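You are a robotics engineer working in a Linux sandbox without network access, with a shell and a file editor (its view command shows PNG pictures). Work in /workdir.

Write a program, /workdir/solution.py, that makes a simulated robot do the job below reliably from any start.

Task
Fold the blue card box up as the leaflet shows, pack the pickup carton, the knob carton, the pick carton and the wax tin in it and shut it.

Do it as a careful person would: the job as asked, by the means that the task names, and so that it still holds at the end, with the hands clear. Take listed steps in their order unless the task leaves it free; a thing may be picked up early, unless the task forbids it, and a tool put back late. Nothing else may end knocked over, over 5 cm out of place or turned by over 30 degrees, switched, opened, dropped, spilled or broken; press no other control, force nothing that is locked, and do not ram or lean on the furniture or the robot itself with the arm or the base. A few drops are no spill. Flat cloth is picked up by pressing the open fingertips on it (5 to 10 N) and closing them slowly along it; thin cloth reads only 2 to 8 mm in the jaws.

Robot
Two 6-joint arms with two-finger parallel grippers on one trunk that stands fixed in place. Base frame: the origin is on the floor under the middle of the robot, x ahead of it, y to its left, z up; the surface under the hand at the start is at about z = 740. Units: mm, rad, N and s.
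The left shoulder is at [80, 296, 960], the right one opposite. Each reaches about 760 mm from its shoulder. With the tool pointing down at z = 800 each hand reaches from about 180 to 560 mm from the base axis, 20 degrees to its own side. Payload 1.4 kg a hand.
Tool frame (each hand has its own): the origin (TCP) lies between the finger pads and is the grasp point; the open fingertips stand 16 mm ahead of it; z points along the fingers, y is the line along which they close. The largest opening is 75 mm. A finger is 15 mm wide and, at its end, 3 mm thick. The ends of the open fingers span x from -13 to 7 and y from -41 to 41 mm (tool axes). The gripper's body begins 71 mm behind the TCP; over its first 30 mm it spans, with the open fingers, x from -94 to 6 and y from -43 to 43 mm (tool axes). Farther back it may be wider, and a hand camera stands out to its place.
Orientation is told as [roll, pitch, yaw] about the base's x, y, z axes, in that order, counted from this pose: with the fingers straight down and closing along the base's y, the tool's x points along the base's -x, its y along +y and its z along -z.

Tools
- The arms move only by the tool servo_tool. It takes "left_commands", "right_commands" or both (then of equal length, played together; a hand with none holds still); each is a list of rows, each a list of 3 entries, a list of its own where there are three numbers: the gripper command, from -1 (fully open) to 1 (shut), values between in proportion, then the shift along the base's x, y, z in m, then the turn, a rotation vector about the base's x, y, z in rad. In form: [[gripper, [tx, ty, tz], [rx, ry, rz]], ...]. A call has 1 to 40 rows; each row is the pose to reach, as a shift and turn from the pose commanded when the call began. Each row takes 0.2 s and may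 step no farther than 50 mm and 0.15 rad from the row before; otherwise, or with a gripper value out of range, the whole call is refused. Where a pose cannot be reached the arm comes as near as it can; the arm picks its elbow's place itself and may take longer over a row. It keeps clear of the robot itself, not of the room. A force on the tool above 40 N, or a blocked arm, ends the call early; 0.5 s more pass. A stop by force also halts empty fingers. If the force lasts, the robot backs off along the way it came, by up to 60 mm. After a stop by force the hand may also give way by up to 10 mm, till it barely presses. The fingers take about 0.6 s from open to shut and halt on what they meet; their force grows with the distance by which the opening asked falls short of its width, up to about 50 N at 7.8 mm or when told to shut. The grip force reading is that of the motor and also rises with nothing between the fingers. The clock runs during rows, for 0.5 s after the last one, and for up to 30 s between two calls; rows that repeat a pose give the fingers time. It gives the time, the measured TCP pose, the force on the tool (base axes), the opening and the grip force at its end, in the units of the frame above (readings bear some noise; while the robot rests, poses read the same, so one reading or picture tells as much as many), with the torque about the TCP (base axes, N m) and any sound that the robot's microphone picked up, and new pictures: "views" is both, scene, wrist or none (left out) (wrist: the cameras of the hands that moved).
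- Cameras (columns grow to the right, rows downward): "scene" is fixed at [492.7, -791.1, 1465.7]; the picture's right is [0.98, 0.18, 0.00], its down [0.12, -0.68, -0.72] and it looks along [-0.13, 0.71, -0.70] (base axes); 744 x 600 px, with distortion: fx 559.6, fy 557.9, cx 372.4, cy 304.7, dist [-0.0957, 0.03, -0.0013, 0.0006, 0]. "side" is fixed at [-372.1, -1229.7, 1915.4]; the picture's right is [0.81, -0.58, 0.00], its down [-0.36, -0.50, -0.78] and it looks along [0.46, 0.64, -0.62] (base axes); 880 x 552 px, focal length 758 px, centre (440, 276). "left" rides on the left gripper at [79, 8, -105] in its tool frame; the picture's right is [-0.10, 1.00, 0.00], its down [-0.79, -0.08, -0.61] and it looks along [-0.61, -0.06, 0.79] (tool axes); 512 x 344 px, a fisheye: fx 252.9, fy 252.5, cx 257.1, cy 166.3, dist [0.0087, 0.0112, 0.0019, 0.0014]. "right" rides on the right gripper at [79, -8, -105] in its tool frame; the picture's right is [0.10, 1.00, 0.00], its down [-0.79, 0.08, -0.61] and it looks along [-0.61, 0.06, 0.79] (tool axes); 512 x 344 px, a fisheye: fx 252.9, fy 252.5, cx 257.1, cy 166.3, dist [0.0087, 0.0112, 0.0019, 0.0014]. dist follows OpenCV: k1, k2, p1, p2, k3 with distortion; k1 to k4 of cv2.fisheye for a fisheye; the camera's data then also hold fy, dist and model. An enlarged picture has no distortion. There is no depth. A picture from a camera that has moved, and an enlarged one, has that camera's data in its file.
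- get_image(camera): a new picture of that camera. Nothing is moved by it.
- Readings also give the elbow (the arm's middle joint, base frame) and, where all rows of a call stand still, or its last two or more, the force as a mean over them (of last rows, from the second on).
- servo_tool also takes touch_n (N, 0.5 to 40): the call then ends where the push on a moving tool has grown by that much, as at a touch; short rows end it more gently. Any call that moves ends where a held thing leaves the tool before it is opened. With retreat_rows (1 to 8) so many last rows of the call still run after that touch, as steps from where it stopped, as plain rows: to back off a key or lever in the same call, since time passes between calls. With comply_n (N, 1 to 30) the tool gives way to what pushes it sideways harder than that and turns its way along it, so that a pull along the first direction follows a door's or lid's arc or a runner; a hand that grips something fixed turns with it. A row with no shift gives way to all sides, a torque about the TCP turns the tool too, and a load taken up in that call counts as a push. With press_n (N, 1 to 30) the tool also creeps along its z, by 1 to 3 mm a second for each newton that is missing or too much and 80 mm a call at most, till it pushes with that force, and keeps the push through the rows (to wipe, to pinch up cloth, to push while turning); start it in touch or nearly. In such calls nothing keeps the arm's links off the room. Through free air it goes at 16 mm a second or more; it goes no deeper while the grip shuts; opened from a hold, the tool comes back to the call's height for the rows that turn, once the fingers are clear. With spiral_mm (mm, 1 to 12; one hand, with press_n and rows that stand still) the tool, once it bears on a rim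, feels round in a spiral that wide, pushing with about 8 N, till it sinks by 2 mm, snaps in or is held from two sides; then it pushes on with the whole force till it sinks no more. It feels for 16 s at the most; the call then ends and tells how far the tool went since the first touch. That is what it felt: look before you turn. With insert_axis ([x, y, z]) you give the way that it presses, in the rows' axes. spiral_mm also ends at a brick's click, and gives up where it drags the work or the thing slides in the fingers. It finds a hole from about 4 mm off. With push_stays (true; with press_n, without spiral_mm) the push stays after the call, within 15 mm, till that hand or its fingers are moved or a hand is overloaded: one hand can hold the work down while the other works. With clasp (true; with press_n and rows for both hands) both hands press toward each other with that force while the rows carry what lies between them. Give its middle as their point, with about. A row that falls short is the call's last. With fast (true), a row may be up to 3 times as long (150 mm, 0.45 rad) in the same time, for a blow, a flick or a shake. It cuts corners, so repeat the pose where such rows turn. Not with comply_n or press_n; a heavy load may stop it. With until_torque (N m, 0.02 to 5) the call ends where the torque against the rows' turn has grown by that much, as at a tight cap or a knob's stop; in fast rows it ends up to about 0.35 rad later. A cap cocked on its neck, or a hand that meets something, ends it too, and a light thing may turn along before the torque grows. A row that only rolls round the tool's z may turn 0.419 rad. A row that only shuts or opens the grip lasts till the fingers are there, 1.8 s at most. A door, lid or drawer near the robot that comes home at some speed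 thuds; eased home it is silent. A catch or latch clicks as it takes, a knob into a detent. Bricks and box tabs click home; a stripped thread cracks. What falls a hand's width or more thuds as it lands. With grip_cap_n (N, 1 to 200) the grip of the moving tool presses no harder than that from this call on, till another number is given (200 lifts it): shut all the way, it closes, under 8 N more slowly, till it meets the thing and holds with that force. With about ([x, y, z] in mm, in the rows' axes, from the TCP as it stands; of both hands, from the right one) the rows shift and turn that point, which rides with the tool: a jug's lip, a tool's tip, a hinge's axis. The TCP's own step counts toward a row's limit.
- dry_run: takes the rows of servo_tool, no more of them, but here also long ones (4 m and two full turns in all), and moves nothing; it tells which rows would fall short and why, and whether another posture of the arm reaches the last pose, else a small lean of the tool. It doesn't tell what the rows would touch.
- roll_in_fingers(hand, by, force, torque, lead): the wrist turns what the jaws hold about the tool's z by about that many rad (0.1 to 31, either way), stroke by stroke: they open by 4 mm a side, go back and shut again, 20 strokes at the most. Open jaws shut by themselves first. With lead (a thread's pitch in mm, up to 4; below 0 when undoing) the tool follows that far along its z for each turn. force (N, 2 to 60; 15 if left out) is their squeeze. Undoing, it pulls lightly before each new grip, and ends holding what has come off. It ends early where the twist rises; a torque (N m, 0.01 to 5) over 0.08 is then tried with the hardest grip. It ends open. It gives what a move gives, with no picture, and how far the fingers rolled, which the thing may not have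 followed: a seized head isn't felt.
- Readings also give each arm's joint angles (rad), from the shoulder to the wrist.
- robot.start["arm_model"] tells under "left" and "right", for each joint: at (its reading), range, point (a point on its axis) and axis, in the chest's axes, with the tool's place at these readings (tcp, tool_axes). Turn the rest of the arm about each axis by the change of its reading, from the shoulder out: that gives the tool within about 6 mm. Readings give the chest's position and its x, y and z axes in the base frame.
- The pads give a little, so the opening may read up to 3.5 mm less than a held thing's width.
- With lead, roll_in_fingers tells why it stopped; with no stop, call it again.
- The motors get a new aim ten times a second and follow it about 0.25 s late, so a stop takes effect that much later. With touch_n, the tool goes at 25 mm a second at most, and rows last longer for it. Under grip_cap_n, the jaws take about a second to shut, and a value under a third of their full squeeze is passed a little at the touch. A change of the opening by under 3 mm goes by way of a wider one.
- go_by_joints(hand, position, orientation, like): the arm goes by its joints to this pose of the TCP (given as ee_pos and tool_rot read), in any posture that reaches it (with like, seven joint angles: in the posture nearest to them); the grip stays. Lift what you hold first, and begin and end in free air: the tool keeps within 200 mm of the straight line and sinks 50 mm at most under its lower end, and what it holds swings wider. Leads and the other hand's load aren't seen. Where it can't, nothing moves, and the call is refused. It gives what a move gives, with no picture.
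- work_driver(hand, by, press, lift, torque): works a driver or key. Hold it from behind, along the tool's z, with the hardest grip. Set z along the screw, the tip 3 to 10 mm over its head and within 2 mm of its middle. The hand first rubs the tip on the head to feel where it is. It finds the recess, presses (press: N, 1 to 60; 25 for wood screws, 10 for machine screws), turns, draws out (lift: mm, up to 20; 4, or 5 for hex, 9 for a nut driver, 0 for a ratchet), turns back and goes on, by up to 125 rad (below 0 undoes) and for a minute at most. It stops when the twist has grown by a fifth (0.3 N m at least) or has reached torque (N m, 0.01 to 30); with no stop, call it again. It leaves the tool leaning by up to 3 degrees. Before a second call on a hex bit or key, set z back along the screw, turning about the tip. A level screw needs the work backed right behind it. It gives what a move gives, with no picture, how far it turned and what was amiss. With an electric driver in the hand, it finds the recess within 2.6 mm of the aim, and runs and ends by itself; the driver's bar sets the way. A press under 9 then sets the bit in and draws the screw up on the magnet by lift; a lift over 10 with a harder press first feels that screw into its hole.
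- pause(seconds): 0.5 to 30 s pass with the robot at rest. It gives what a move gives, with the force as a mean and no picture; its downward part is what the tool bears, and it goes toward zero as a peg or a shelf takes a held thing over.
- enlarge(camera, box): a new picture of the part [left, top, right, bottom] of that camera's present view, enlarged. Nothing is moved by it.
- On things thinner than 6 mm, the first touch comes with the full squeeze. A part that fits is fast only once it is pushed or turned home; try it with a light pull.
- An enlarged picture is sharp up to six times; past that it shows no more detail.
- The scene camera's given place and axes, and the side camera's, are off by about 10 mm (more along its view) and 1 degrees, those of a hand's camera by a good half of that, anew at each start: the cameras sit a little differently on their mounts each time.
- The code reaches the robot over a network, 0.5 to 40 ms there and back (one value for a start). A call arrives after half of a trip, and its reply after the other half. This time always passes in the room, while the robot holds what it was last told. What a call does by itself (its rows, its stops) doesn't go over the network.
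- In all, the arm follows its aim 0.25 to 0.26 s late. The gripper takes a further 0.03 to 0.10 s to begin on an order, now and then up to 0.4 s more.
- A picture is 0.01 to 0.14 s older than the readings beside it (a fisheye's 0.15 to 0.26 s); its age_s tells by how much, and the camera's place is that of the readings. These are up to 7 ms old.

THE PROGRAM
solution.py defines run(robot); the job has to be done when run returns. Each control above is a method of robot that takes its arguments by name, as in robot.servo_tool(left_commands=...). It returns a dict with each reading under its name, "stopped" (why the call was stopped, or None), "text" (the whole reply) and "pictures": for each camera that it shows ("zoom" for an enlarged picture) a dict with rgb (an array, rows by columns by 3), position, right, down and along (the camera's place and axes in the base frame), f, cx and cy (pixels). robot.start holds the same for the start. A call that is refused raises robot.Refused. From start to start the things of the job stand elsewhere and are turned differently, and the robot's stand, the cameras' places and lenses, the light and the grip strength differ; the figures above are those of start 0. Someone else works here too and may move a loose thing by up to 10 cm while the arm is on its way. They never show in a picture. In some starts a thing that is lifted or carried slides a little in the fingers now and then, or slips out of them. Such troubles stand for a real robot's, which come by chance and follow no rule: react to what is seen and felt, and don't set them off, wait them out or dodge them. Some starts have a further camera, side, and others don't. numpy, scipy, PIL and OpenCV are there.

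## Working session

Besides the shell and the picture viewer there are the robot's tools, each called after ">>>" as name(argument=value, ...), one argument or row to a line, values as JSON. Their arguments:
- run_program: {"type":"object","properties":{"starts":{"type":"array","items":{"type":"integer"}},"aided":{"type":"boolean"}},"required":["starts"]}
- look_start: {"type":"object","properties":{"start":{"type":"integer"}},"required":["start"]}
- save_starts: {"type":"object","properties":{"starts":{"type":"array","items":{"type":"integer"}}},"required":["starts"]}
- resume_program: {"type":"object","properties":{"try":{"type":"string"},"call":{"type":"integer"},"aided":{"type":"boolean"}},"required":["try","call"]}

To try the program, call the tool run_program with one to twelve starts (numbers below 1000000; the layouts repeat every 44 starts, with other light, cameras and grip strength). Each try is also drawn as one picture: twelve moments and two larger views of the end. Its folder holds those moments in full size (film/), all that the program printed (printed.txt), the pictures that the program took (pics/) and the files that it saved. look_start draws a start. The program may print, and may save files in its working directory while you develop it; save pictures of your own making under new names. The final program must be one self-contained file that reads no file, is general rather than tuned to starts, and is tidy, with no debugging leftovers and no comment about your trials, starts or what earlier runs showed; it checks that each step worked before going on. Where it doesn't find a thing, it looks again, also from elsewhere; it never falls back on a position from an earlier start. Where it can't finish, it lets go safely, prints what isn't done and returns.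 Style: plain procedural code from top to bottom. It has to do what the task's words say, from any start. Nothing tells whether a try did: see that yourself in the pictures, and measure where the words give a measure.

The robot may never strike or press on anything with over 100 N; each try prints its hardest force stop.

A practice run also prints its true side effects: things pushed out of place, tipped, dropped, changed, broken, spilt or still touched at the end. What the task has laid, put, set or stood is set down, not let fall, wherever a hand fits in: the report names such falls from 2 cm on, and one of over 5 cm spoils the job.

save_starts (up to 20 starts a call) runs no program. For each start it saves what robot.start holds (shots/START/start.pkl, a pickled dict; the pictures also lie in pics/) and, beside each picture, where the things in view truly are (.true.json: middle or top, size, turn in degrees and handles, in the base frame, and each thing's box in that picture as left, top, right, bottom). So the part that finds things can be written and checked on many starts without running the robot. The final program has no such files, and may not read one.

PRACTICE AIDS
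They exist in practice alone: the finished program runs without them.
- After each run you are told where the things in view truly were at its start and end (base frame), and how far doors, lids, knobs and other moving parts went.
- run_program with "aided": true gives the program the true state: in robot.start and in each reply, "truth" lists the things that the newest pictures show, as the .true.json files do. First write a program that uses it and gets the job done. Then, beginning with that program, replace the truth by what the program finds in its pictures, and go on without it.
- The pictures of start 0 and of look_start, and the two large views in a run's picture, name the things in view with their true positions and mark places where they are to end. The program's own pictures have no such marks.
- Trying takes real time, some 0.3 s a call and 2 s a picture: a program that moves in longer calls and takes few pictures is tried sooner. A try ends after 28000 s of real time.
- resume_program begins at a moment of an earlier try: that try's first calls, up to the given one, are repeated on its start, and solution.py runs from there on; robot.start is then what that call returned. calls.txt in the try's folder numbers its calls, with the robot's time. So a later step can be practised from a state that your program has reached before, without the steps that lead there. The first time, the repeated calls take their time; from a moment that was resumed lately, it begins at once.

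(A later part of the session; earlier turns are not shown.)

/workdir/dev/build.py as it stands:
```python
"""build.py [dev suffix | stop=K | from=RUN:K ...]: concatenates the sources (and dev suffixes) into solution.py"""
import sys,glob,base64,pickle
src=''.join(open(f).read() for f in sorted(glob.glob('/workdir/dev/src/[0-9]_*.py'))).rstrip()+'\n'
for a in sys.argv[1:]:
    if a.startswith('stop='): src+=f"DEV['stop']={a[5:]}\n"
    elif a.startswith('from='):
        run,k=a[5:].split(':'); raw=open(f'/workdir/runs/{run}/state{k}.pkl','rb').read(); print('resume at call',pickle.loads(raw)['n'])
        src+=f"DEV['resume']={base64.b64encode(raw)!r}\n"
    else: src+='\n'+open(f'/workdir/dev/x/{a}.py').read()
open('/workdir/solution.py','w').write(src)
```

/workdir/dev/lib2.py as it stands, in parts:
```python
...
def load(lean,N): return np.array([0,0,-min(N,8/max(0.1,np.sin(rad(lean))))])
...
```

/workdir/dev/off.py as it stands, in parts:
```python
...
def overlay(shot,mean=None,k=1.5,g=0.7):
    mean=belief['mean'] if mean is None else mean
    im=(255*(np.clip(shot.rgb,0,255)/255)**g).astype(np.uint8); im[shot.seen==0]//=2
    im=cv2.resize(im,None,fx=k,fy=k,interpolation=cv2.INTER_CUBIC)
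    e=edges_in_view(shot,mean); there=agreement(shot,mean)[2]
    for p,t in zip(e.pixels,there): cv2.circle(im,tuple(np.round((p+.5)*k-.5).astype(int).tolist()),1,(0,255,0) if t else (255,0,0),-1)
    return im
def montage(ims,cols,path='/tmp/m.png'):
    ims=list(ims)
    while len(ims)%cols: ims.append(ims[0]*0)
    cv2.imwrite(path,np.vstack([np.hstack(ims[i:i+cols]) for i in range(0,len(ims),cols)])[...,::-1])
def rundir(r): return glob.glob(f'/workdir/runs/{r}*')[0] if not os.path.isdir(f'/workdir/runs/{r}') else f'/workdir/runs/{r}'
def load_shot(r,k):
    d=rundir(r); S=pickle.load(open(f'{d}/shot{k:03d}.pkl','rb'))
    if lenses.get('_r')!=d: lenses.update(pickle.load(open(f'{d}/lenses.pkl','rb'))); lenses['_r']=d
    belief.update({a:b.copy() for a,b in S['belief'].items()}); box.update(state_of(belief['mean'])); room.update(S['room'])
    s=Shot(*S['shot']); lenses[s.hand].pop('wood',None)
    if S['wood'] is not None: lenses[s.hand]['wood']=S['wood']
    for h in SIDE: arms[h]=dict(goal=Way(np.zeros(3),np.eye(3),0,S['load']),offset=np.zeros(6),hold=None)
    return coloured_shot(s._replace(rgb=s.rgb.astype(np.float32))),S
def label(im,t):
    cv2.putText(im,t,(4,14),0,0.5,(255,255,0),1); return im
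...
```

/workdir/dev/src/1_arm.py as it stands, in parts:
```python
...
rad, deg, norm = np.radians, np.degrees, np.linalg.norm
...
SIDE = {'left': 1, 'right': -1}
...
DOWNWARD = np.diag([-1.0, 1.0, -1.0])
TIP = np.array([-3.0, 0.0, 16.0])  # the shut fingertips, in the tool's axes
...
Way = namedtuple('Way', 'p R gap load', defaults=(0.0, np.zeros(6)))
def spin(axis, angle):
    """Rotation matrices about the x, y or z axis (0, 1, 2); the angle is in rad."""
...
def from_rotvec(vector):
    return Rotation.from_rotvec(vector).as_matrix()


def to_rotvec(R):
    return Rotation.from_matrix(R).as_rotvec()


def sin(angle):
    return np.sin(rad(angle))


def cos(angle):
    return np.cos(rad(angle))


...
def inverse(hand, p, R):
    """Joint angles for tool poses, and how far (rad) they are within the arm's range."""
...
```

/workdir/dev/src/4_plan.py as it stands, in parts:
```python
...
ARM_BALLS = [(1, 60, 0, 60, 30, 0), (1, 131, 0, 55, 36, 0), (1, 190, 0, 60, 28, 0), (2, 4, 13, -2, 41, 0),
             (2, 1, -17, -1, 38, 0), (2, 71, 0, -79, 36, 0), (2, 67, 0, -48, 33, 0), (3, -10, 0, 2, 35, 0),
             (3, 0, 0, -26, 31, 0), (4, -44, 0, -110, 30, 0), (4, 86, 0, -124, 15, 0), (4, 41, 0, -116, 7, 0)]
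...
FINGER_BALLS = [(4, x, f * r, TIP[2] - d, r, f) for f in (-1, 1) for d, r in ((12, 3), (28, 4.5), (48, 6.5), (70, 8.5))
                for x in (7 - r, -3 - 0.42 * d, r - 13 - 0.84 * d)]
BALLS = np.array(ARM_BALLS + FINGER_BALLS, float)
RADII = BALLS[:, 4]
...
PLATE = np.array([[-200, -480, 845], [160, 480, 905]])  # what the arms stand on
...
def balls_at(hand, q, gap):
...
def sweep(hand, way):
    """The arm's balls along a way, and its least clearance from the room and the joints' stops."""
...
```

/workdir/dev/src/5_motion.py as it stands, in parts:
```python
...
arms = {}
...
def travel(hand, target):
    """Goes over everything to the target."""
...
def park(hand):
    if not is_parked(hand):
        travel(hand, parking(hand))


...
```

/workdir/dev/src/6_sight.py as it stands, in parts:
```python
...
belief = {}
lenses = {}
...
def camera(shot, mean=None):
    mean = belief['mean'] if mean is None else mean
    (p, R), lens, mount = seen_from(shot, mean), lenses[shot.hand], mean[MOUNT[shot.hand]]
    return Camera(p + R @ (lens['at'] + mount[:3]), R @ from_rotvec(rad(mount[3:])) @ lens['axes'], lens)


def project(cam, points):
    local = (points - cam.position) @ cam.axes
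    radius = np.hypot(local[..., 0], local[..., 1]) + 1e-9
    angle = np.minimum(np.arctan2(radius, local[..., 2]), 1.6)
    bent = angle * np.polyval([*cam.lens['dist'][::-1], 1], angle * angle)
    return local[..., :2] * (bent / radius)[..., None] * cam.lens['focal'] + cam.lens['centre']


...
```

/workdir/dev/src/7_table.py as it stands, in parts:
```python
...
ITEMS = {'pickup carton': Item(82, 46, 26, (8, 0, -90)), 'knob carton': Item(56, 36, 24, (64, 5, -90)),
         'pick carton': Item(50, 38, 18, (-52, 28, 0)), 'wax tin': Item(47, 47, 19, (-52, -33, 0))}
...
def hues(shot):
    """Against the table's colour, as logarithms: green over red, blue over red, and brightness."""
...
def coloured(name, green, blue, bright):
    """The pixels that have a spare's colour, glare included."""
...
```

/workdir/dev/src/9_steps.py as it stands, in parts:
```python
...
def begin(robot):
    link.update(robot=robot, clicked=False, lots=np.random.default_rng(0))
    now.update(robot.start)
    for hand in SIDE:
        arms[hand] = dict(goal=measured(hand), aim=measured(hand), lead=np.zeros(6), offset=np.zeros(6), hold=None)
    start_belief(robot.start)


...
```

```bash
cd /workdir/dev; cat > /tmp/b1.py <<'E'
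exec(open('/workdir/dev/off.py').read())
import re
D=pickle.load(open('/workdir/runs/088_start0/dry.pkl','rb'))
B=[]
for h,P,R,t in D:
    m=re.search(r"\(row (\d+): ([^;]*); short by ([\d.]+) mm",t)
    if not m: B.append((h,P[-1],R,0)); continue
    k=int(m[1])-1
    if 'body' not in m[2]: print(m[2]); continue
    B.append((h,P[min(k,len(P)-1)]+[float(m[3]),0,0],R,1 if k else 2))
pickle.dump(B,open('/tmp/B.pkl','wb'))
rows=[]
for h,p,R,f in B:
    q=inverse(h,p,R)[0]; b=balls_at(h,q,np.array(40.))
    c=norm(np.maximum(np.maximum(PLATE[0]-b,b-PLATE[1]),0),axis=-1)-RADII-3
    rows.append((f,c.argmin(),c.min(),SIDE[h]*p[1],p[2],deg(q[0]),*b[c.argmin()]))
rows=np.array(rows)
for k in np.unique(rows[:,1]):
    s=rows[(rows[:,1]==k)&(rows[:,0]==1)]
    if len(s): print(int(k),BALLS[int(k)],len(s),np.percentile(s[:,2],[0,10,50,90,100]))
s=rows[(rows[:,0]==1)&(rows[:,2]>32)]
print(s[np.argsort(s[:,3])]); print(rows[rows[:,0]==0][:,2])
E
python3 /tmp/b1.py
```

```text
the arm would meet the other arm
4 [  2.   1. -17.  -1.  38.   0.] 1 [10.6 10.6 10.6 10.6 10.6]
7 [  3. -10.   0.   2.  35.   0.] 19 [-27.7 -27.1  -1.9  16.6  21.2]
10 [   4.   86.    0. -124.   15.    0.] 151 [-18.  -18.   -7.2  16.5  54.7]
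11 [   4.   41.    0. -116.    7.    0.] 7 [-10.   -4.1   1.4   6.    6.7]
12 [  4.  -5. -35. -80.  11.   0.] 19 [-13.7  -2.4   6.4  21.3  26.1]
13 [  4.  -5.  35. -80.  11.   0.] 19 [-14.   -1.3   8.4  21.   35.4]
16 [  4. -85. -35. -80.  11.   0.] 13 [-14.   -6.4  16.8  21.2  26.1]
17 [  4. -85.  35. -80.  11.   0.] 15 [-0.1  0.8  5.4 13.4 25.6]
18 [ 4.  4. -3.  4.  3. -1.] 11 [-6.  -6.   3.9  9.3 12.3]
20 [  4.  -20.1  -3.    4.    3.   -1. ] 2 [32.3 32.9 35.2 37.5 38.1]
21 [  4.    2.5  -4.5 -12.    4.5  -1. ] 7 [-7.5 -7.2  4.2 15.6 30.2]
23 [  4.  -32.   -4.5 -12.    4.5  -1. ] 1 [-7.5 -7.5 -7.5 -7.5 -7.5]
24 [  4.    0.5  -6.5 -32.    6.5  -1. ] 1 [47.5 47.5 47.5 47.5 47.5]
26 [  4.  -46.8  -6.5 -32.    6.5  -1. ] 1 [-3.3 -3.3 -3.3 -3.3 -3.3]
27 [  4.   -1.5  -8.5 -54.    8.5  -1. ] 4 [-5.8 -5.6 -2.8 13.7 19.7]
29 [  4.  -63.3  -8.5 -54.    8.5  -1. ] 6 [-11.5 -10.7  -5.7   5.6   7.2]
30 [4. 4. 3. 4. 3. 1.] 11 [-6.  -6.   4.  19.6 19.7]
31 [ 4. -8.  3.  4.  3.  1.] 1 [2.2 2.2 2.2 2.2 2.2]
33 [  4.    2.5   4.5 -12.    4.5   1. ] 6 [-7.5 -6.8  2.4 14.7 26.5]
34 [  4.  -14.8   4.5 -12.    4.5   1. ] 2 [-7.5 -6.1 -0.4  5.2  6.6]
35 [  4.  -32.    4.5 -12.    4.5   1. ] 2 [-4.1 -2.8  2.3  7.4  8.7]
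36 [  4.    0.5   6.5 -32.    6.5   1. ] 3 [11.5 13.3 20.8 25.2 26.3]
38 [  4.  -46.8   6.5 -32.    6.5   1. ] 4 [-9.5 -9.5 -6.7  2.7  5.6]
39 [  4.   -1.5   8.5 -54.    8.5   1. ] 6 [-3.4 -1.5  6.4 20.4 21.4]
41 [  4.  -63.3   8.5 -54.    8.5   1. ] 4 [-11.5 -11.5  -0.4  11.3  11.6]
[[   1.    10.    37.8  -55.6  756.    64.8  174.9   83.5  791.2]
 [   1.    10.    34.2  181.4  756.    45.3  188.2   58.9  801. ]
 [   1.    24.    47.5  212.2  900.    30.3  212.1  192.1  928.2]
 [   1.    10.    51.7  216.9  900.    11.9  131.2  250.2  974.7]
 [   1.    10.    54.7  246.5  900.    18.1  134.6 -298.6  977.7]
 [   1.    20.    38.1  274.9  960.   -33.1  182.3 -282.1  943.1]
 [   1.    13.    35.4  319.5  756.   -12.6  209.2  337.4  840.3]
 [   1.    20.    32.3  397.3  960.    -7.2  146.4  376.5  943.3]]
[ -7.5  -6.   34.9  31.9  20.6  28.1  33.6  -9.5  30.9  -6.   32.9  -7.5  -7.5  -6.   13.   -6.    8.5  30.8  12.9  -7.5  -7.5  33.2  -7.5  -6.   -7.5  -5.6  -7.5  -6.
  -6.   14.8 -18.   -6.   -7.5]
```

```bash
cd /workdir/dev; cat > /tmp/b2.py <<'E'
exec(open('/workdir/dev/off.py').read())
B=pickle.load(open('/tmp/B.pkl','rb'))
im=np.full((900,1400,3),255,np.uint8)
rows=[]
for h,p,R,f in B:
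    if f==2: continue
    q=inverse(h,p,R)[0]; b=balls_at(h,q,np.array(40.))
    ok=(b[:,2]>835)&(b[:,2]<915)&(np.abs(b[:,1])<500)
    c=norm(np.maximum(np.maximum(PLATE[0]-b,b-PLATE[1]),0),axis=-1)-RADII-3
    k=c.argmin(); 
    col=(0,0,255) if k in(10,11) else (0,160,0) if k<10 else (255,0,0) if k<18 else (0,0,0)
    th=-1 if f else 1
    cv2.circle(im,(int(700+1.3*b[k,1]),int(400-2*(b[k,0]-RADII[k]-80))),4,col,th)
    cv2.circle(im,(int(700+1.3*b[k,1]),int(880-2*(b[k,2]-780))),int(2+max(0,c[k]+10)/5),col,th)
cv2.rectangle(im,(int(700-1.3*480),400-160),(int(700+1.3*480),420),(0,0,0)); cv2.rectangle(im,(int(700-1.3*480),880-130),(int(700+1.3*480),880-250),(0,0,0))
cv2.imwrite('/tmp/m.png',im)
E
python3 /tmp/b2.py; cat coll.py | head -40
```

```text
def frames(h,q):
    s=SIDE[h]; d=np.asarray(q)-Q_REF
    R1=rot(2,-s*d[0]); P2=np.array([60,300.*s,960])+R1@[20,0,0]
    R2=R1@rot(1,d[1]); P3=P2+R2@[0,0,264]
    R3=R2@rot(1,d[2]); P4=P3+R3@[245,0,60]
    R4=R3@rot(1,d[3]); P5=P4+R4@[0,0,-74]
    R5=R4@rot(0,s*d[4]); R6=R5@rot(2,s*d[5])
    return [(P2,R2),(P3,R3),(P4,R4),(P5,R5),(P5+R6@[-44,0,-166.3],R6@R0)]
FI,SC,SR,FS=pickle.load(open('/workdir/dev/spheres.pkl','rb'))
def balls(h,pose):
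    F=frames(h,ik(h,*pose)[0]); c=SC+(37.5*FS)[:,None]*[0,1,0]
    return np.array([F[i][0]+F[i][1]@x for i,x in zip(FI,c)])
def clearance(l,r):
    return (np.linalg.norm(balls('left',l)[:,None]-balls('right',r),axis=-1)-SR[:,None]-SR).min()
def body_clear(h,pose):
    b=balls(h,pose); d=np.maximum(np.maximum([-200,-480,845]-b,b-[160,480,905]),0)
    return (np.linalg.norm(d,axis=1)-SR).min()
```

View /tmp/m.png

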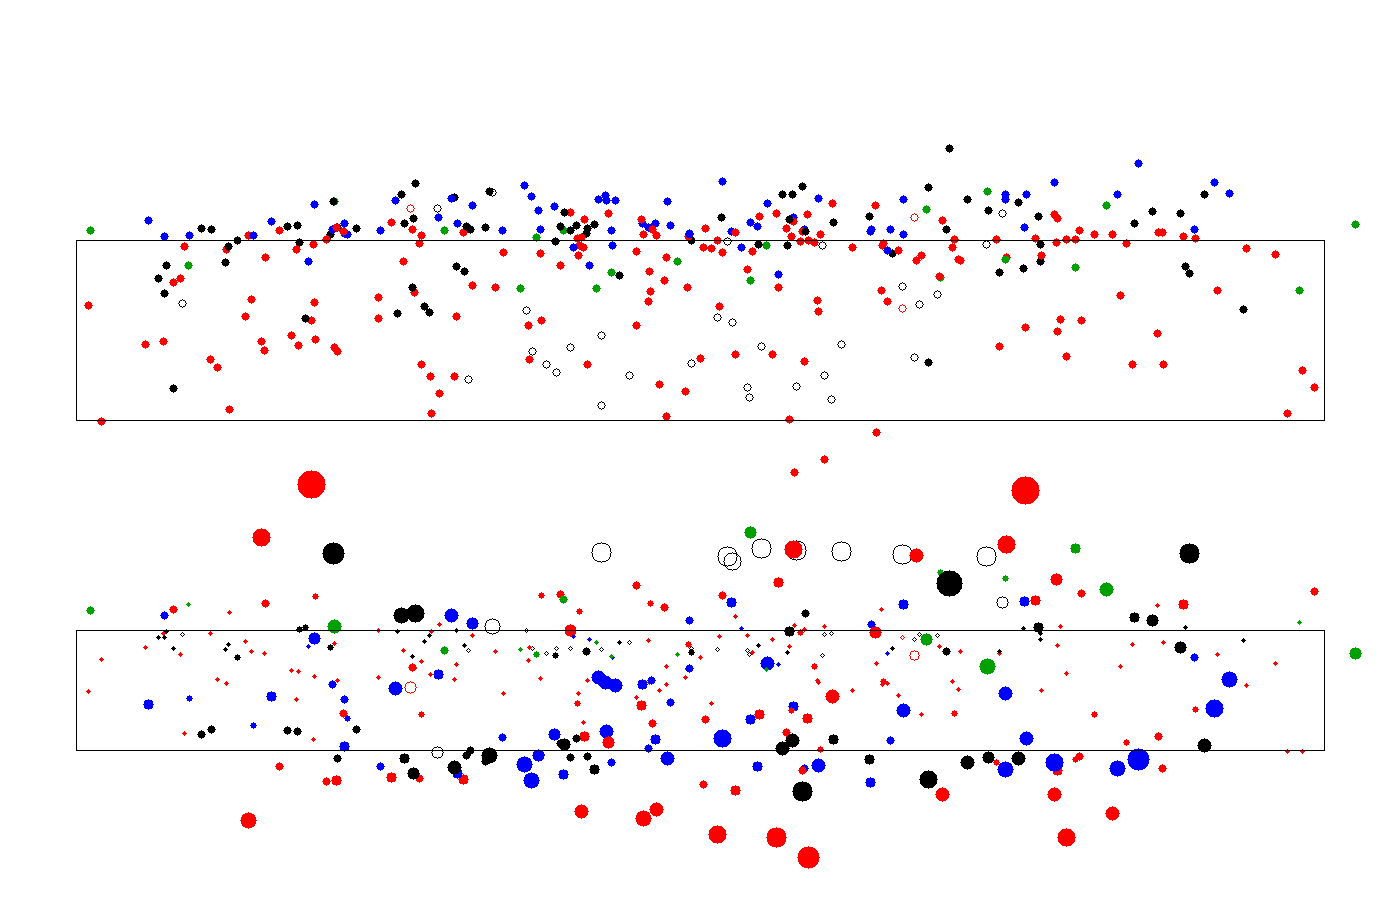

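View /workdir/start0/pics/000_scene.png

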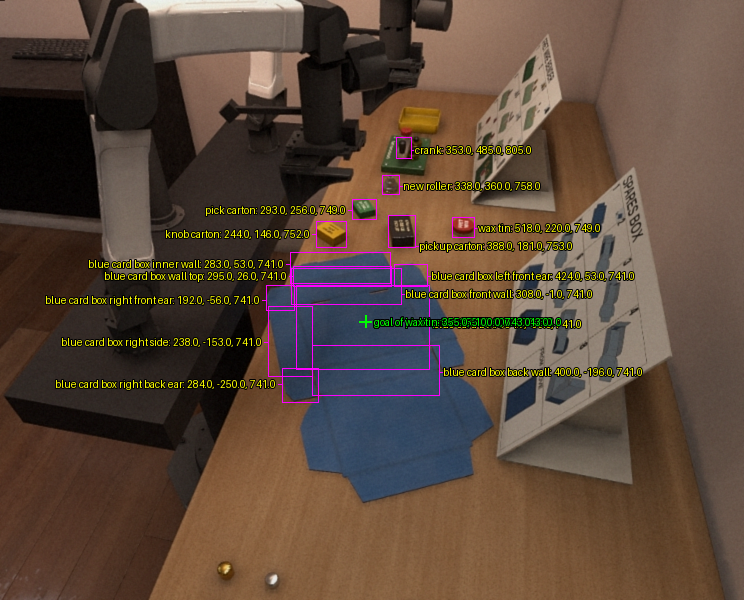

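```bash
cd /workdir/dev; cat > /tmp/b3.py <<'E'
exec(open('/workdir/dev/off.py').read())
from scipy.optimize import least_squares
B=[b for b in pickle.load(open('/tmp/B.pkl','rb')) if b[3]<2]
P=np.array([b[1] for b in B]); R=np.array([b[2] for b in B]); F=np.array([b[3] for b in B]); S=np.array([SIDE[b[0]] for b in B])
def model(x,full=False):
    sp=x[5:].reshape(-1,4); c=P[:,None]+sp[:,:3]@np.swapaxes(R,1,2)
    d=np.hypot(np.maximum(c[...,0]-x[0],0),np.maximum(np.maximum(x[1]-c[...,2],c[...,2]-x[2]),0))-sp[:,3]
    d2=np.hypot(np.maximum(np.hypot(c[...,0]-60,c[...,1]-300*S[:,None])-x[3],0),np.maximum(np.maximum(900-c[...,2],c[...,2]-x[4]),0))-sp[:,3]
    d=np.minimum(d,d2)
    return d if full else d.min(1)
def res(x):
    d=model(x); return np.r_[np.where(F==1,d,np.minimum(d,0)),0.05*(x[:5]-[160,845,905,40,980])]
rng=np.random.default_rng(0); best=None
for n in (3,5,8):
  best=None
  for t in range(12):
    sp=np.c_[rng.uniform(-70,10,n),rng.uniform(-20,20,n),np.linspace(-170,0,n),rng.uniform(20,50,n)]
    r=least_squares(res,np.r_[160,845,905,40,980,sp.ravel()],loss='soft_l1',f_scale=2)
    if best is None or r.cost<best.cost: best=r
  x=best.x; print(n,best.cost,x[:5]); print(np.c_[x[5:].reshape(-1,4),np.bincount(model(x,True).argmin(1),minlength=n)]); d=model(x)[F==1]; print(np.percentile(d,[0,5,25,50,75,95,100]))
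E
OMP_NUM_THREADS=1 python3 /tmp/b3.py
```

```text
3 7.032937026582139 [252.9 820.8 919.1  40.  980. ]
[[  41.1    4.6 -137.5    0.   100. ]
 [ -38.9    8.3  -68.6    0.   192. ]
 [  33.3  -12.    53.4    0.    57. ]]
[-0.  -0.  -0.  -0.  -0.  -0.   0.1]
5 5.890227327347565 [ 217.9  806.5  914.9   64.  1000.8]
[[  89.    18.6 -152.5    0.   114. ]
 [-111.9    7.6 -100.6    0.    23. ]
 [  -7.4   21.3  -81.9    0.    27. ]
 [  -0.4  -90.8  -76.     0.    50. ]
 [  14.6   -5.2   -8.2    0.   135. ]]
[-0.  -0.  -0.  -0.  -0.  -0.   0.1]
8 5.6791052571505665 [ 198.3  792.1  918.1   64.4 1002.9]
[[  95.3   20.6 -139.     0.   146. ]
 [ -12.6   -5.5 -169.3   -0.6    0. ]
 [ -41.4   17.3  -92.   -19.1    0. ]
 [ -58.6   31.2  -89.2    0.    14. ]
 [ -71.   -44.4  -71.7    0.    32. ]
 [ -17.8   51.5  -36.8    0.    34. ]
 [  17.9  -41.1  -50.4    0.    46. ]
 [  10.1   11.2   47.8    0.    77. ]]
[-0.  -0.  -0.  -0.  -0.  -0.   0.1]
```

```bash
cd /workdir/dev; python3 - <<'E'
s=open('/tmp/b3.py').read()
s=s.replace("d=np.hypot(np.maximum(c[...,0]-x[0],0),np.maximum(np.maximum(x[1]-c[...,2],c[...,2]-x[2]),0))-sp[:,3]","d=sdf(c[...,0]-x[0],np.maximum(x[1]-c[...,2],c[...,2]-x[2]))-sp[:,3]")
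s=s.replace("d2=np.hypot(np.maximum(np.hypot(c[...,0]-60,c[...,1]-300*S[:,None])-x[3],0),np.maximum(np.maximum(900-c[...,2],c[...,2]-x[4]),0))-sp[:,3]","d2=sdf(np.hypot(c[...,0]-60,c[...,1]-300*S[:,None])-x[3],np.maximum(900-c[...,2],c[...,2]-x[4]))-sp[:,3]")
s=s.replace("def model","def sdf(a,b): return np.hypot(np.maximum(a,0),np.maximum(b,0))+np.minimum(np.maximum(a,b),0)\ndef model")
s=s.replace("0.05*(x[:5]-[160,845,905,40,980])]","0.3*(x[:5]-[160,845,905,40,980]),np.minimum(x[8::4]-10,0)]").replace("range(12)","range(20)").replace("(3,5,8)","(3,5,7,10)")
open('/tmp/b3.py','w').write(s)
E
OMP_NUM_THREADS=1 python3 /tmp/b3.py
```

```text
3 2553.0511064194734 [221.7 831.5 880.1 111.1 998.2]
[[  40.8    1.2 -118.7   -2.8  130. ]
 [ -41.1   -4.8  -69.6    9.1  111. ]
 [   0.2   -0.1   14.9    5.6  108. ]]
[-19.7 -13.   -2.7   0.2   2.8  11.5  29.2]
5 1112.9256114327252 [277.1 800.3 826.1 158.4 947.5]
[[ -84.   -39.9 -110.3   -8.6    7. ]
 [   9.2    4.6  -65.    -5.9  121. ]
 [ -50.4    5.4  -48.9   -7.8   44. ]
 [ -27.4   68.3   12.5  -11.     8. ]
 [   0.2    0.3    7.3    7.1  169. ]]
[-9.1 -4.3 -0.9 -0.   0.6  7.7 23.9]
7 557.6118372062995 [279.1 842.2 794.   42.8 997.1]
[[  92.6   -4.  -104.7   25.7   27. ]
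 [  -6.3   -3.4  -68.    28.    88. ]
 [ -20.9   67.7  -68.2   25.3   19. ]
 [ -86.8  -43.5  -63.9   25.9   20. ]
 [   0.5    0.6  -38.3   35.4   40. ]
 [   0.2    0.6    2.    44.1  149. ]
 [   8.9  -60.7  -60.3   16.3    6. ]]
[-11.5  -2.4  -0.6  -0.    0.4   3.4  24.8]
10 601.9494008860681 [297.9 842.8 815.4  65.  993.2]
[[ -82.    -0.6 -175.9   27.     1. ]
 [  79.9   -5.1  -96.5   15.3   21. ]
 [  -8.5    1.1  -88.7   16.5   34. ]
 [ -15.8    2.7 -111.3   24.3    3. ]
 [  -5.5  -10.4  -75.5   15.7   68. ]
 [ -23.5   52.2  -68.    16.1   33. ]
 [ -67.4  -29.2  -65.8   15.4   15. ]
 [  -0.6    0.1   -9.7   33.5  138. ]
 [ -60.9   -7.8   -2.8   14.7    8. ]
 [ -25.5  -30.9  -55.8   17.    28. ]]
[-17.3  -2.2  -0.6   0.    0.7   2.7  26.7]
```

```bash
cd /workdir/dev; cat > /tmp/b3.py <<'E'
exec(open('/workdir/dev/off.py').read())
from scipy.optimize import least_squares
B=[b for b in pickle.load(open('/tmp/B.pkl','rb')) if b[3]<2]
P=np.array([b[1] for b in B]); R=np.array([b[2] for b in B]); F=np.array([b[3] for b in B]); S=np.array([SIDE[b[0]] for b in B])
def sdf(a,b): return np.hypot(np.maximum(a,0),np.maximum(b,0))+np.minimum(np.maximum(a,b),0)
def model(x,full=False):
    sp=x[2:].reshape(-1,4); c=P[:,None]+sp[:,:3]@np.swapaxes(R,1,2)
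    d=sdf(c[...,0]-160,np.maximum(845-c[...,2],c[...,2]-905))-sp[:,3]
    d2=sdf(np.hypot(c[...,0]-60,c[...,1]-300*S[:,None])-x[0],np.maximum(900-c[...,2],c[...,2]-x[1]))-sp[:,3]
    d=np.minimum(d,d2)
    return d if full else d.min(1)
def res(x):
    d=model(x); return np.r_[np.where(F==1,d,np.minimum(d,0)),0.3*(x[:2]-[40,980]),np.minimum(x[5::4]-10,0)]
rng=np.random.default_rng(0); best=None
for n in (3,5,8):
  best=None
  for t in range(15):
    sp=np.c_[rng.uniform(-70,60,n),rng.uniform(-20,20,n),np.linspace(-170,0,n),rng.uniform(20,50,n)]
    r=least_squares(res,np.r_[40,980,sp.ravel()],loss='soft_l1',f_scale=2)
    if best is None or r.cost<best.cost: best=r
  x=best.x; print(n,best.cost,x[:2]); print(np.c_[x[2:].reshape(-1,4),np.bincount(model(x,True).argmin(1),minlength=n)]); d=model(x)[F==1]; print(np.percentile(d,[0,5,25,50,75,95,100]))
for z in np.unique(P[:,2]):
    k=(P[:,2]==z)&(F==1); print(z,k.sum(),np.percentile(P[k,0],[0,25,50,75,100]) if k.any() else '', np.percentile(model(x)[k],[0,25,50,75,100]) if k.any() else '')
for b,(h,PP,RR,t) in list(zip(B,pickle.load(open('/workdir/runs/088_start0/dry.pkl','rb'))))[:0]: print(b[1],t[-200:])
E
OMP_NUM_THREADS=1 python3 /tmp/b3.py
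```

```text
3 4444.758993450556 [  54.1 1018.7]
[[  83.7    1.9 -151.2   12.   125. ]
 [ -41.8   -2.8  -87.2   64.6  144. ]
 [   4.1   13.3  -32.7   26.9   80. ]]
[-37.8 -19.5  -7.    0.1   6.5  17.6  42. ]
5 3809.154413771622 [  57.2 1010.2]
[[ -95.9  -56.1 -103.2    5.2   18. ]
 [  82.9    0.9 -151.2   11.9  122. ]
 [ -34.7   18.4  -84.1   50.1   95. ]
 [ -17.1  -36.   -70.7   29.2   66. ]
 [  80.4   25.6  -12.4  -12.4   48. ]]
[-37.9 -15.   -5.7  -0.1   5.9  16.9  38.5]
8 3454.97564964707 [ 58.4 997.4]
[[  82.7    1.  -151.7   11.8  123. ]
 [ -18.7  -32.6 -105.4   19.7    6. ]
 [ -58.1  -77.   -91.2    3.3   27. ]
 [ -42.1   10.8  -86.8   54.1   72. ]
 [  55.    85.6  -78.3  -18.1   28. ]
 [   1.1  -17.9  -31.4   23.2   51. ]
 [ -16.2  -24.6  -57.4   32.6   29. ]
 [  70.2   57.3   -3.   -21.7   13. ]]
[-38.4 -13.9  -5.3  -0.    5.6  14.2  31.1]
756.0 107 [161. 208. 240. 275. 319.] [-38.4  -2.8   0.8   6.9  31.1]
770.0 50 [161.  193.2 226.5 250.5 297. ] [-12.   -4.8   1.2   6.4  19.5]
800.0 66 [175. 193. 204. 228. 298.] [-24.   -5.7  -0.1   3.7  24.3]
840.0 65 [174. 187. 196. 209. 257.] [-24.6 -10.1  -0.8   2.7  17.2]
900.0 26 [111.  127.  160.  199.8 258. ] [-13.1  -3.4  -0.9   5.   14.3]
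960.0 2 [131. 150. 169. 188. 207.] [-0.6  1.6  3.8  6.   8.2]
```

```bash
cd /workdir/dev; cat > x/body.py <<'E'
import pickle
def run(robot):
    begin(robot); out=[]
    for h in SIDE: park(h)
    h='right'
    def probe(R,y,z,g):
        P=np.array([[x,y,z] for x in np.arange(330,130,-5.)]); a=arms[h]['aim']
        rows=[[g,((p-a.p)/1000).tolist(),to_rotvec(R@a.R.T).tolist()] for p in P]
        out.append((h,P,R,robot.dry_run(**{h+'_commands':rows})['text'],g))
    for yaw,y in ((0,-100),(45,-100),(90,-100),(135,-100),(-45,-100)):
        for z in np.arange(660,940,15.): probe(spin(2,rad(yaw))@DOWNWARD,y,z,-1)
    for y in np.arange(-400,200,50.):
        for z in (756,840): probe(spin(2,rad(90))@DOWNWARD,y,z,1)
    pickle.dump(out,open('dry.pkl','wb'))
E
python3 build.py body
```

```text
(no output)
```

>>> run_program(
  starts=[0],
  aided=true,
)

```text
start 0: the program ran to its end; ended at 6 s after 121 calls; force stops 0; side effects: none; picture: runs/089_start0/film.png
truly, at the start (base frame, mm): blue card box middle [354.0, -99.0, 741.0], turned -155.0 degrees; pickup carton middle [388.0, 181.0, 753.0], turned -76.0 degrees; blue card box inside top [355.0, -100.0, 743.0], turned -155.0 degrees; knob carton middle [244.0, 146.0, 752.0], turned -35.0 degrees; pick carton middle [293.0, 256.0, 749.0], turned 123.0 degrees; wax tin middle [518.0, 220.0, 749.0], turned 92.0 degrees; blue card box right front ear middle [192.0, -56.0, 741.0], turned to -0.0 degrees (shut 90.0, open 0.0); blue card box right side middle [238.0, -153.0, 741.0], turned to -0.0 degrees (shut 90.0, open 0.0); blue card box front wall middle [308.0, -1.0, 741.0], turned to -0.0 degrees (shut 90.0, open 0.0); blue card box wall top middle [295.0, 26.0, 741.0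], turned to 0.0 degrees (shut 90.0, open 0.0); new roller middle [338.0, 360.0, 758.0], turned -70.0 degrees; blue card box inner wall middle [283.0, 53.0, 741.0], turned to 0.0 degrees (shut 90.0, open 0.0); blue card box right back ear middle [284.0, -250.0, 741.0], turned to 0.0 degrees (shut 90.0, open 0.0); blue card box back wall middle [400.0, -196.0, 741.0], turned to -0.0 degrees (shut 90.0, open 0.0); crank middle [353.0, 485.0, 805.0], turned -90.0 degrees; blue card box left front ear middle [424.0, 53.0, 741.0], turned to -0.0 degrees (shut 90.0, open 0.0)
truly, at the end (base frame, mm): blue card box middle [354.0, -99.0, 741.0], turned -155.0 degrees; pickup carton middle [388.0, 181.0, 753.0], turned -76.0 degrees; blue card box inside top [355.0, -100.0, 743.0], turned -155.0 degrees; knob carton middle [244.0, 146.0, 752.0], turned -35.0 degrees; pick carton middle [293.0, 256.0, 749.0], turned 123.0 degrees; wax tin middle [518.0, 220.0, 749.0], turned 92.0 degrees; new roller middle [338.0, 360.0, 758.0], turned -70.0 degrees; crank middle [353.0, 485.0, 805.0], turned -90.0 degrees; blue card box right lid wing middle [339.0, -343.0, 741.0], turned to 0.0 degrees (shut 90.0, open 0.0); blue card box right back ear middle [284.0, -250.0, 741.0], turned to 0.0 degrees (shut 90.0, open 0.0); red thumb nut middle [353.0, 520.0, 813.0], turned -90.0 degrees; white spacer middle [353.0, 520.0, 802.0], turned -93.0 degrees; small black nut middle [376.0, 487.0, 779.0], turned -90.0 degrees; brass guide roller middle [376.0, 487.0, 767.0], turned -90.0 degrees; blue card box lid middle [444.0, -290.0, 741.0], turned to -0.0 degrees (shut 90.0, open 0.0); rusty roller middle [353.0, 520.0, 778.0], turned -90.0 degrees
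truly, parts that move: blue card box right front ear turns from 90 (shut) to 0 (open) degrees: -0 at the start, -0 to -0 on the way, -0 at the end; blue card box right side turns from 90 (shut) to 0 (open) degrees: -0 at the start, -0 to -0 on the way, -0 at the end; blue card box front wall turns from 90 (shut) to 0 (open) degrees: -0 at the start, -0 to -0 on the way, -0 at the end; blue card box wall top turns from 90 (shut) to 0 (open) degrees: 0 at the start, 0 to 0 on the way, 0 at the end; blue card box inner wall turns from 90 (shut) to 0 (open) degrees: 0 at the start, 0 to 0 on the way, 0 at the end; blue card box right back ear turns from 90 (shut) to 0 (open) degrees: 0 at the start, 0 to 0 on the way, 0 at the end; blue card box back wall turns from 90 (shut) to 0 (open) degrees: -0 at the start, -0 to -0 on the way, -0 at the end; blue card box left front ear turns from 90 (shut) to 0 (open) degrees: -0 at the start, -0 to -0 on the way, -0 at the end
```

```bash
cd /workdir/dev; cat > /tmp/b4.py <<'E'
exec(open('/workdir/dev/off.py').read())
import re
D=pickle.load(open('/workdir/runs/089_start0/dry.pkl','rb')); last=None
for h,P,R,t,g in D:
    m=re.search(r"\(row (\d+): ([^;]*); short by ([\d.]+) mm and ([\d.]+)",t); yaw=round(deg(to_rotvec(R@DOWNWARD))[2])
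    if (yaw,g)!=last: print('\nyaw',yaw,g,end=': '); last=(yaw,g)
    print(f"{P[0,2] if g<0 else P[0,1]:.0f}:"+(f"{P[int(m[1])-1,0]:.0f}+{float(m[3]):.0f}{'' if 'body' in m[2] else '!'}" if m else '-'),end=' ')
E
python3 /tmp/b4.py
```

```text
yaw 0 -1: 660:250+3 675:260+6 690:260+6 705:260+6 720:260+6 735:260+5 750:250+4 765:165+6 780:165+6 795:165+6 810:165+5 825:165+5 840:165+5 855:165+5 870:165+5 885:- 900:- 915:- 930:- 
yaw 45 -1: 660:220+8 675:230+6 690:230+6 705:230+6 720:230+6 735:230+6 750:225+3 765:210+3 780:210+3 795:210+3 810:205+5 825:200+6 840:195+7 855:195+4 870:190+7 885:- 900:- 915:- 930:- 
yaw 90 -1: 660:185+7 675:185+7 690:185+7 705:195+6 720:200+7 735:220+7 750:220+7 765:220+7 780:220+7 795:220+7 810:220+4 825:215+3 840:205+7 855:200+8 870:200+5 885:- 900:- 915:- 930:- 
yaw 135 -1: 660:220+3 675:220+4 690:235+4 705:235+7 720:250+6 735:270+4 750:270+4 765:270+4 780:270+4 795:270+4 810:255+7 825:230+7 840:215+7 855:205+5 870:195+3 885:- 900:- 915:- 930:- 
yaw -45 -1: 660:235+4 675:245+4 690:245+4 705:245+4 720:245+4 735:240+7 750:235+3 765:205+7 780:205+7 795:205+7 810:205+6 825:200+6 840:195+7 855:195+4 870:190+8 885:- 900:- 915:- 930:- 
yaw 90 1: -400:220+7 -400:205+7 -350:220+7 -350:205+7 -300:220+7 -300:205+7 -250:220+7 -250:205+7 -200:220+7 -200:205+7 -150:220+7 -150:205+7 -100:220+7 -100:205+7 -50:220+7 -50:205+7 0:220+7 0:205+7 50:220+7 50:205+7 100:220+7 100:205+7 150:330+38! 150:330+55! 
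```

```bash
cd /workdir/dev; cat > x/body.py <<'E'
import pickle
def run(robot):
    begin(robot); out=[]; rng=np.random.default_rng(1)
    def rr(m):
        lean,to=rng.uniform(0,m),rng.uniform(0,360)
        return from_rotvec(rad(lean)*np.array([cos(to),sin(to),0]))@spin(2,rng.uniform(-2,2))@DOWNWARD
    for h in SIDE: park(h)
    for k in range(10):
        while True:
            w=Way(np.array([rng.uniform(320,420),rng.uniform(-120,0),860]),rr(35),0)
            if sweep('left',[w])[1]>20: break
        travel('left',w); n=0
        while n<25:
            R=rr(30); a=rng.uniform(-100,100); d=np.array([sin(a),-cos(a),0])
            P=w.p+[0,0,rng.uniform(-10,70)]+np.arange(240,40,-5.)[:,None]*d
            q,sl=inverse('right',P,np.tile(R,(40,1,1)))
            if sl.min()<0.05 or P[:,0].min()<230: continue
            a=arms['right']['aim']; n+=1
            rows=[[1,((p-a.p)/1000).tolist(),to_rotvec(R@a.R.T).tolist()] for p in P]
            out.append((tuple(arms['left']['aim']),P,R,robot.dry_run(right_commands=rows)['text'],d))
    pickle.dump(out,open('dry.pkl','wb'))
E
python3 build.py body
```

```text
(no output)
```

>>> run_program(
  starts=[0],
  aided=true,
)

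```text
start 0: the program ran to its end; ended at 48 s after 263 calls; force stops 0; side effects: none; picture: runs/090_start0/film.png
truly, at the start (base frame, mm): blue card box middle [354.0, -99.0, 741.0], turned -155.0 degrees; pickup carton middle [388.0, 181.0, 753.0], turned -76.0 degrees; blue card box inside top [355.0, -100.0, 743.0], turned -155.0 degrees; knob carton middle [244.0, 146.0, 752.0], turned -35.0 degrees; pick carton middle [293.0, 256.0, 749.0], turned 123.0 degrees; wax tin middle [518.0, 220.0, 749.0], turned 92.0 degrees; blue card box right front ear middle [192.0, -56.0, 741.0], turned to -0.0 degrees (shut 90.0, open 0.0); blue card box right side middle [238.0, -153.0, 741.0], turned to -0.0 degrees (shut 90.0, open 0.0); blue card box front wall middle [308.0, -1.0, 741.0], turned to -0.0 degrees (shut 90.0, open 0.0); blue card box wall top middle [295.0, 26.0, 741.0], turned to 0.0 degrees (shut 90.0, open 0.0); new roller middle [338.0, 360.0, 758.0], turned -70.0 degrees; blue card box inner wall middle [283.0, 53.0, 741.0], turned to 0.0 degrees (shut 90.0, open 0.0); blue card box right back ear middle [284.0, -250.0, 741.0], turned to 0.0 degrees (shut 90.0, open 0.0); blue card box back wall middle [400.0, -196.0, 741.0], turned to -0.0 degrees (shut 90.0, open 0.0); crank middle [353.0, 485.0, 805.0], turned -90.0 degrees; blue card box left front ear middle [424.0, 53.0, 741.0], turned to -0.0 degrees (shut 90.0, open 0.0)
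truly, at the end (base frame, mm): blue card box middle [354.0, -99.0, 741.0], turned -155.0 degrees; pickup carton middle [388.0, 181.0, 753.0], turned -76.0 degrees; blue card box inside top [355.0, -100.0, 743.0], turned -155.0 degrees; knob carton middle [244.0, 146.0, 752.0], turned -35.0 degrees; pick carton middle [293.0, 256.0, 749.0], turned 123.0 degrees; wax tin middle [518.0, 220.0, 749.0], turned 92.0 degrees; blue card box left front ear middle [424.0, 53.0, 741.0], turned to -0.0 degrees (shut 90.0, open 0.0); blue card box left side middle [470.0, -44.0, 741.0], turned to -0.0 degrees (shut 90.0, open 0.0); blue card box front wall middle [308.0, -1.0, 741.0], turned to -0.0 degrees (shut 90.0, open 0.0); blue card box wall top middle [295.0, 26.0, 741.0], turned to 0.0 degrees (shut 90.0, open 0.0); blue card box inner wall middle [283.0, 53.0, 741.0], turned to 0.0 degrees (shut 90.0, open 0.0); blue card box left back ear middle [516.0, -141.0, 741.0], turned to 0.0 degrees (shut 90.0, open 0.0); blue card box back wall middle [400.0, -196.0, 741.0], turned to -0.0 degrees (shut 90.0, open 0.0); blue card box right front ear middle [192.0, -56.0, 741.0], turned to -0.0 degrees (shut 90.0, open 0.0); blue card box right side middle [238.0, -153.0, 741.0], turned to -0.0 degrees (shut 90.0, open 0.0); blue card box right lid wing middle [339.0, -343.0, 741.0], turned to 0.0 degrees (shut 90.0, open 0.0)
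truly, parts that move: blue card box right front ear turns from 90 (shut) to 0 (open) degrees: -0 at the start, -0 to -0 on the way, -0 at the end; blue card box right side turns from 90 (shut) to 0 (open) degrees: -0 at the start, -0 to -0 on the way, -0 at the end; blue card box front wall turns from 90 (shut) to 0 (open) degrees: -0 at the start, -0 to -0 on the way, -0 at the end; blue card box wall top turns from 90 (shut) to 0 (open) degrees: 0 at the start, 0 to 0 on the way, 0 at the end; blue card box inner wall turns from 90 (shut) to 0 (open) degrees: 0 at the start, 0 to 0 on the way, 0 at the end; blue card box right back ear turns from 90 (shut) to 0 (open) degrees: 0 at the start, 0 to 0 on the way, 0 at the end; blue card box back wall turns from 90 (shut) to 0 (open) degrees: -0 at the start, -0 to -0 on the way, -0 at the end; blue card box left front ear turns from 90 (shut) to 0 (open) degrees: -0 at the start, -0 to -0 on the way, -0 at the end
```

```bash
cd /workdir/dev; cat > /tmp/b5.py <<'E'
exec(open('/workdir/dev/off.py').read())
import re
D=pickle.load(open('/workdir/runs/090_start0/dry.pkl','rb'))
GH=[(4,x,f*(37.5+t/2),TIP[2]-d,t/2+1,0) for f in(-1,1) for d,t in((3,5),(21,9),(42,14),(62,19),(78,24)) for x in np.linspace(7-t/2,t/2-13-max(0.84*d,1.75*d-56),2+(d>30)+(d>60))]
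def test(extra,gap):
    global BALLS,RADII
    BALLS=np.array(ARM_BALLS+extra,float); RADII=BALLS[:,4]; out=[]
    for l,P,R,t,d in D:
        m=re.search(r"\(row (\d+): ([^;]*); short by ([\d.]+) mm",t)
        if not m or 'other' not in m[2] or m[1]=='1': continue
        p=P[int(m[1])-1]+float(m[3])*d
        a=balls_at('right',inverse('right',p,R)[0],np.array(gap)); b=balls_at('left',inverse('left',l[0],l[1])[0],np.array(gap))
        dd=norm(a[:,None]-b,axis=-1)-RADII[:,None]-RADII; i,j=np.unravel_index(dd.argmin(),dd.shape); out.append((dd.min(),i,j))
    out=np.array(out); print(len(out),np.percentile(out[:,0],[0,5,25,50,75,95,100])); return out
test(FINGER_BALLS,0.); test(FINGER_BALLS,75.); o=test(GH,0.); print(o[o[:,0]>18]); print(len(GH))
B=[b for b in pickle.load(open('/tmp/B.pkl','rb')) if b[3]==1]
PL=np.array([[-200,-480,800],[160,480,860]]); out=[]
for h,p,R,f in B:
    b=balls_at(h,inverse(h,p,R)[0],np.array(0.)); c=norm(np.maximum(np.maximum(PL[0]-b,b-PL[1]),0),axis=-1)-RADII
    c2=np.hypot(np.hypot(b[:,0]-60,np.abs(b[:,1])-300),np.maximum(b[:,2]-970,0))-RADII-50
    out.append((min(c.min(),c2.min()),c.min(),c2.min(),c.argmin(),c2.argmin(),*p))
out=np.array(out); print(np.percentile(out[:,0],[0,5,25,50,75,95,100])); print(out[out[:,0]>16])
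E
python3 /tmp/b5.py
```

```text
171 [-33.2 -13.8  -9.7  -6.   -2.3   4.6  10.8]
171 [-33.2 -14.  -10.3  -7.3  -3.5   2.7  10.8]
171 [-33.2 -19.8 -14.1 -10.   -5.1   0.6  10.8]
[]
30
[-15.   -9.5  -3.5   2.4   6.2  13.3  26.2]
[[  22.    97.7   22.    37.    10.   258.   216.9  900. ]
 [  18.8   29.1   18.8   34.    44.   176.   263.1  900. ]
 [  17.7   17.7   21.4   33.    44.   200.   324.5  900. ]
 [  16.5   65.5   16.5   19.    29.   131.   397.3  960. ]
 [  24.2   24.2   26.9   18.    10.   150.  -223.9  900. ]
 [  16.4   16.4   32.6   44.    10.   197.  -213.9  800. ]
 [  18.7   26.6   18.7   18.    10.   151.   411.2  900. ]
 [  19.4   22.7   19.4   19.    10.   111.  -411.   900. ]
 [  18.2   18.2   18.9   40.    10.   215.  -222.5  840. ]
 [  16.1   16.1   18.3   18.    44.   117.  -220.   900. ]
 [  16.6   16.6   17.7   37.    10.   210.  -237.4  840. ]
 [  16.3   22.    16.3   33.    44.   177.   380.5  900. ]
 [  26.2   26.2   27.6   33.    10.   214.  -260.8  900. ]
 [  17.3   17.3   21.7   34.    47.   202.   227.8  900. ]]
```

```bash
cd /workdir/dev; cat > /tmp/c1.py <<'E'
exec(open('/workdir/dev/off.py').read())
ims=[]
for r,n in [('087_start5',17),('087_start5',13),('087_start10',13)]:
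    s,S=load_shot(r,n); belief['mean']=S['after']; h=hues(s); cam=camera(s)
    im=s.rgb.astype(np.uint8); m=np.zeros_like(im)
    for name,c in zip(ITEMS,((120,120,255),(255,255,0),(0,255,0),(255,0,0))):
        m[coloured(name,*h)&(s.seen>0)]=c
        if name in S['T']:
            p=project(cam,S['T'][name][:3]+[12,-5,8]).astype(int)
            if 3<p[0]<508 and 3<p[1]<340: print(r,n,name,p,np.median(h[:,p[1]-4:p[1]+5,p[0]-4:p[0]+5],(1,2)).round(2).tolist(),np.median(s.rgb[p[1]-4:p[1]+5,p[0]-4:p[0]+5],(0,1)))
    print(np.exp(lenses[s.hand]['wood']).round(2).tolist())
    ims+=[im,m]
montage(ims,2)
E
python3 /tmp/c1.py
```

```text
087_start5 17 pickup carton [298 228] [0.1599999964237213, 0.36000001430511475, -0.49000000953674316] [122. 101.  78.]
087_start5 17 knob carton [413  85] [0.029999999329447746, -0.8199999928474426, 0.05999999865889549] [214. 160.  40.]
087_start5 17 pick carton [401 212] [0.10000000149011612, 0.33000001311302185, -1.409999966621399] [45. 35. 28.]
087_start5 17 wax tin [385 148] [-0.14000000059604645, 0.1899999976158142, 0.20000000298023224] [249. 155. 141.]
[0.7300000190734863, 0.47999998927116394, 208.0]
087_start5 13 pickup carton [177 197] [0.07000000029802322, 0.23999999463558197, -1.1299999952316284] [56. 42. 32.]
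087_start5 13 knob carton [255   8] [0.07999999821186066, -0.12999999523162842, 0.07999999821186066] [203. 158.  85.]
087_start5 13 pick carton [304 184] [0.6399999856948853, 0.6600000262260437, 0.009999999776482582] [131. 187. 122.]
087_start5 13 wax tin [244  94] [-0.0, 0.30000001192092896, 0.20000000298023224] [228. 164. 145.]
[0.7200000286102295, 0.4699999988079071, 192.0]
087_start10 13 pickup carton [198 201] [0.05999999865889549, 0.20999999344348907, -1.1799999475479126] [43. 30. 21.]
087_start10 13 knob carton [161 172] [0.05000000074505806, -0.7900000214576721, 0.11999999731779099] [174. 125.  35.]
087_start10 13 pick carton [187  17] [0.3700000047683716, 0.6600000262260437, 0.2800000011920929] [203. 204. 174.]
[0.6899999976158142, 0.44999998807907104, 159.0]
```

View /tmp/m.png

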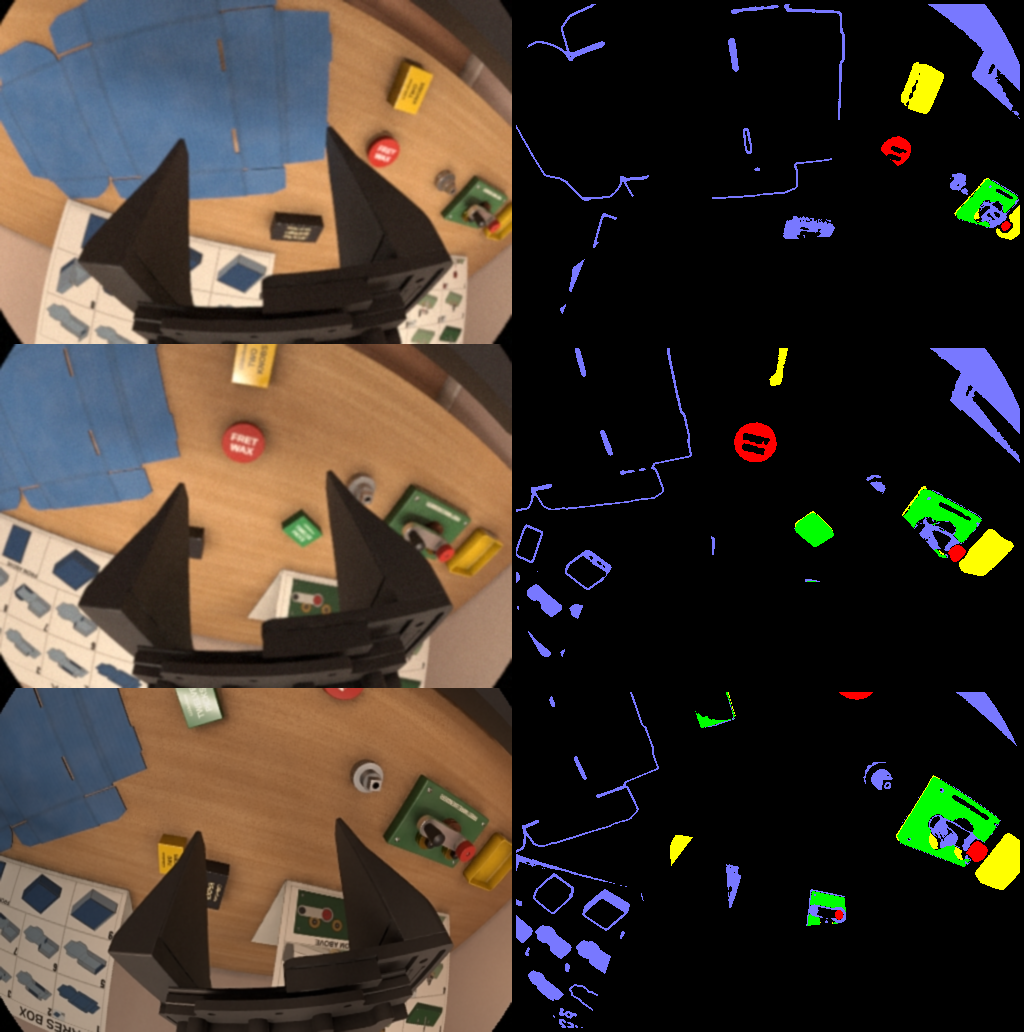

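```bash
cd /workdir/dev; cat > /tmp/c2.py <<'E'
exec(open('/workdir/dev/off.py').read())
for r in ('087_start5','087_start7','087_start0','087_start10'):
    print(pickle.load(open(rundir(r)+'/shot014.pkl','rb'))['room'])
r='087_start5'
ims=[]
for n in range(1,13):
    s,S=load_shot(r,n); ims.append(label(overlay(s,S['after'],0.66),str(n)))
montage(ims,4)
E
python3 /tmp/c2.py
```

```text
{'near': np.float64(272.0), 'far': 549.6881587790484}
{'near': np.float64(168.0), 'far': np.float64(584.0)}
{'near': np.float64(184.0), 'far': np.float64(616.0)}
{'near': np.float64(160.0), 'far': 539.6875062974134}
```

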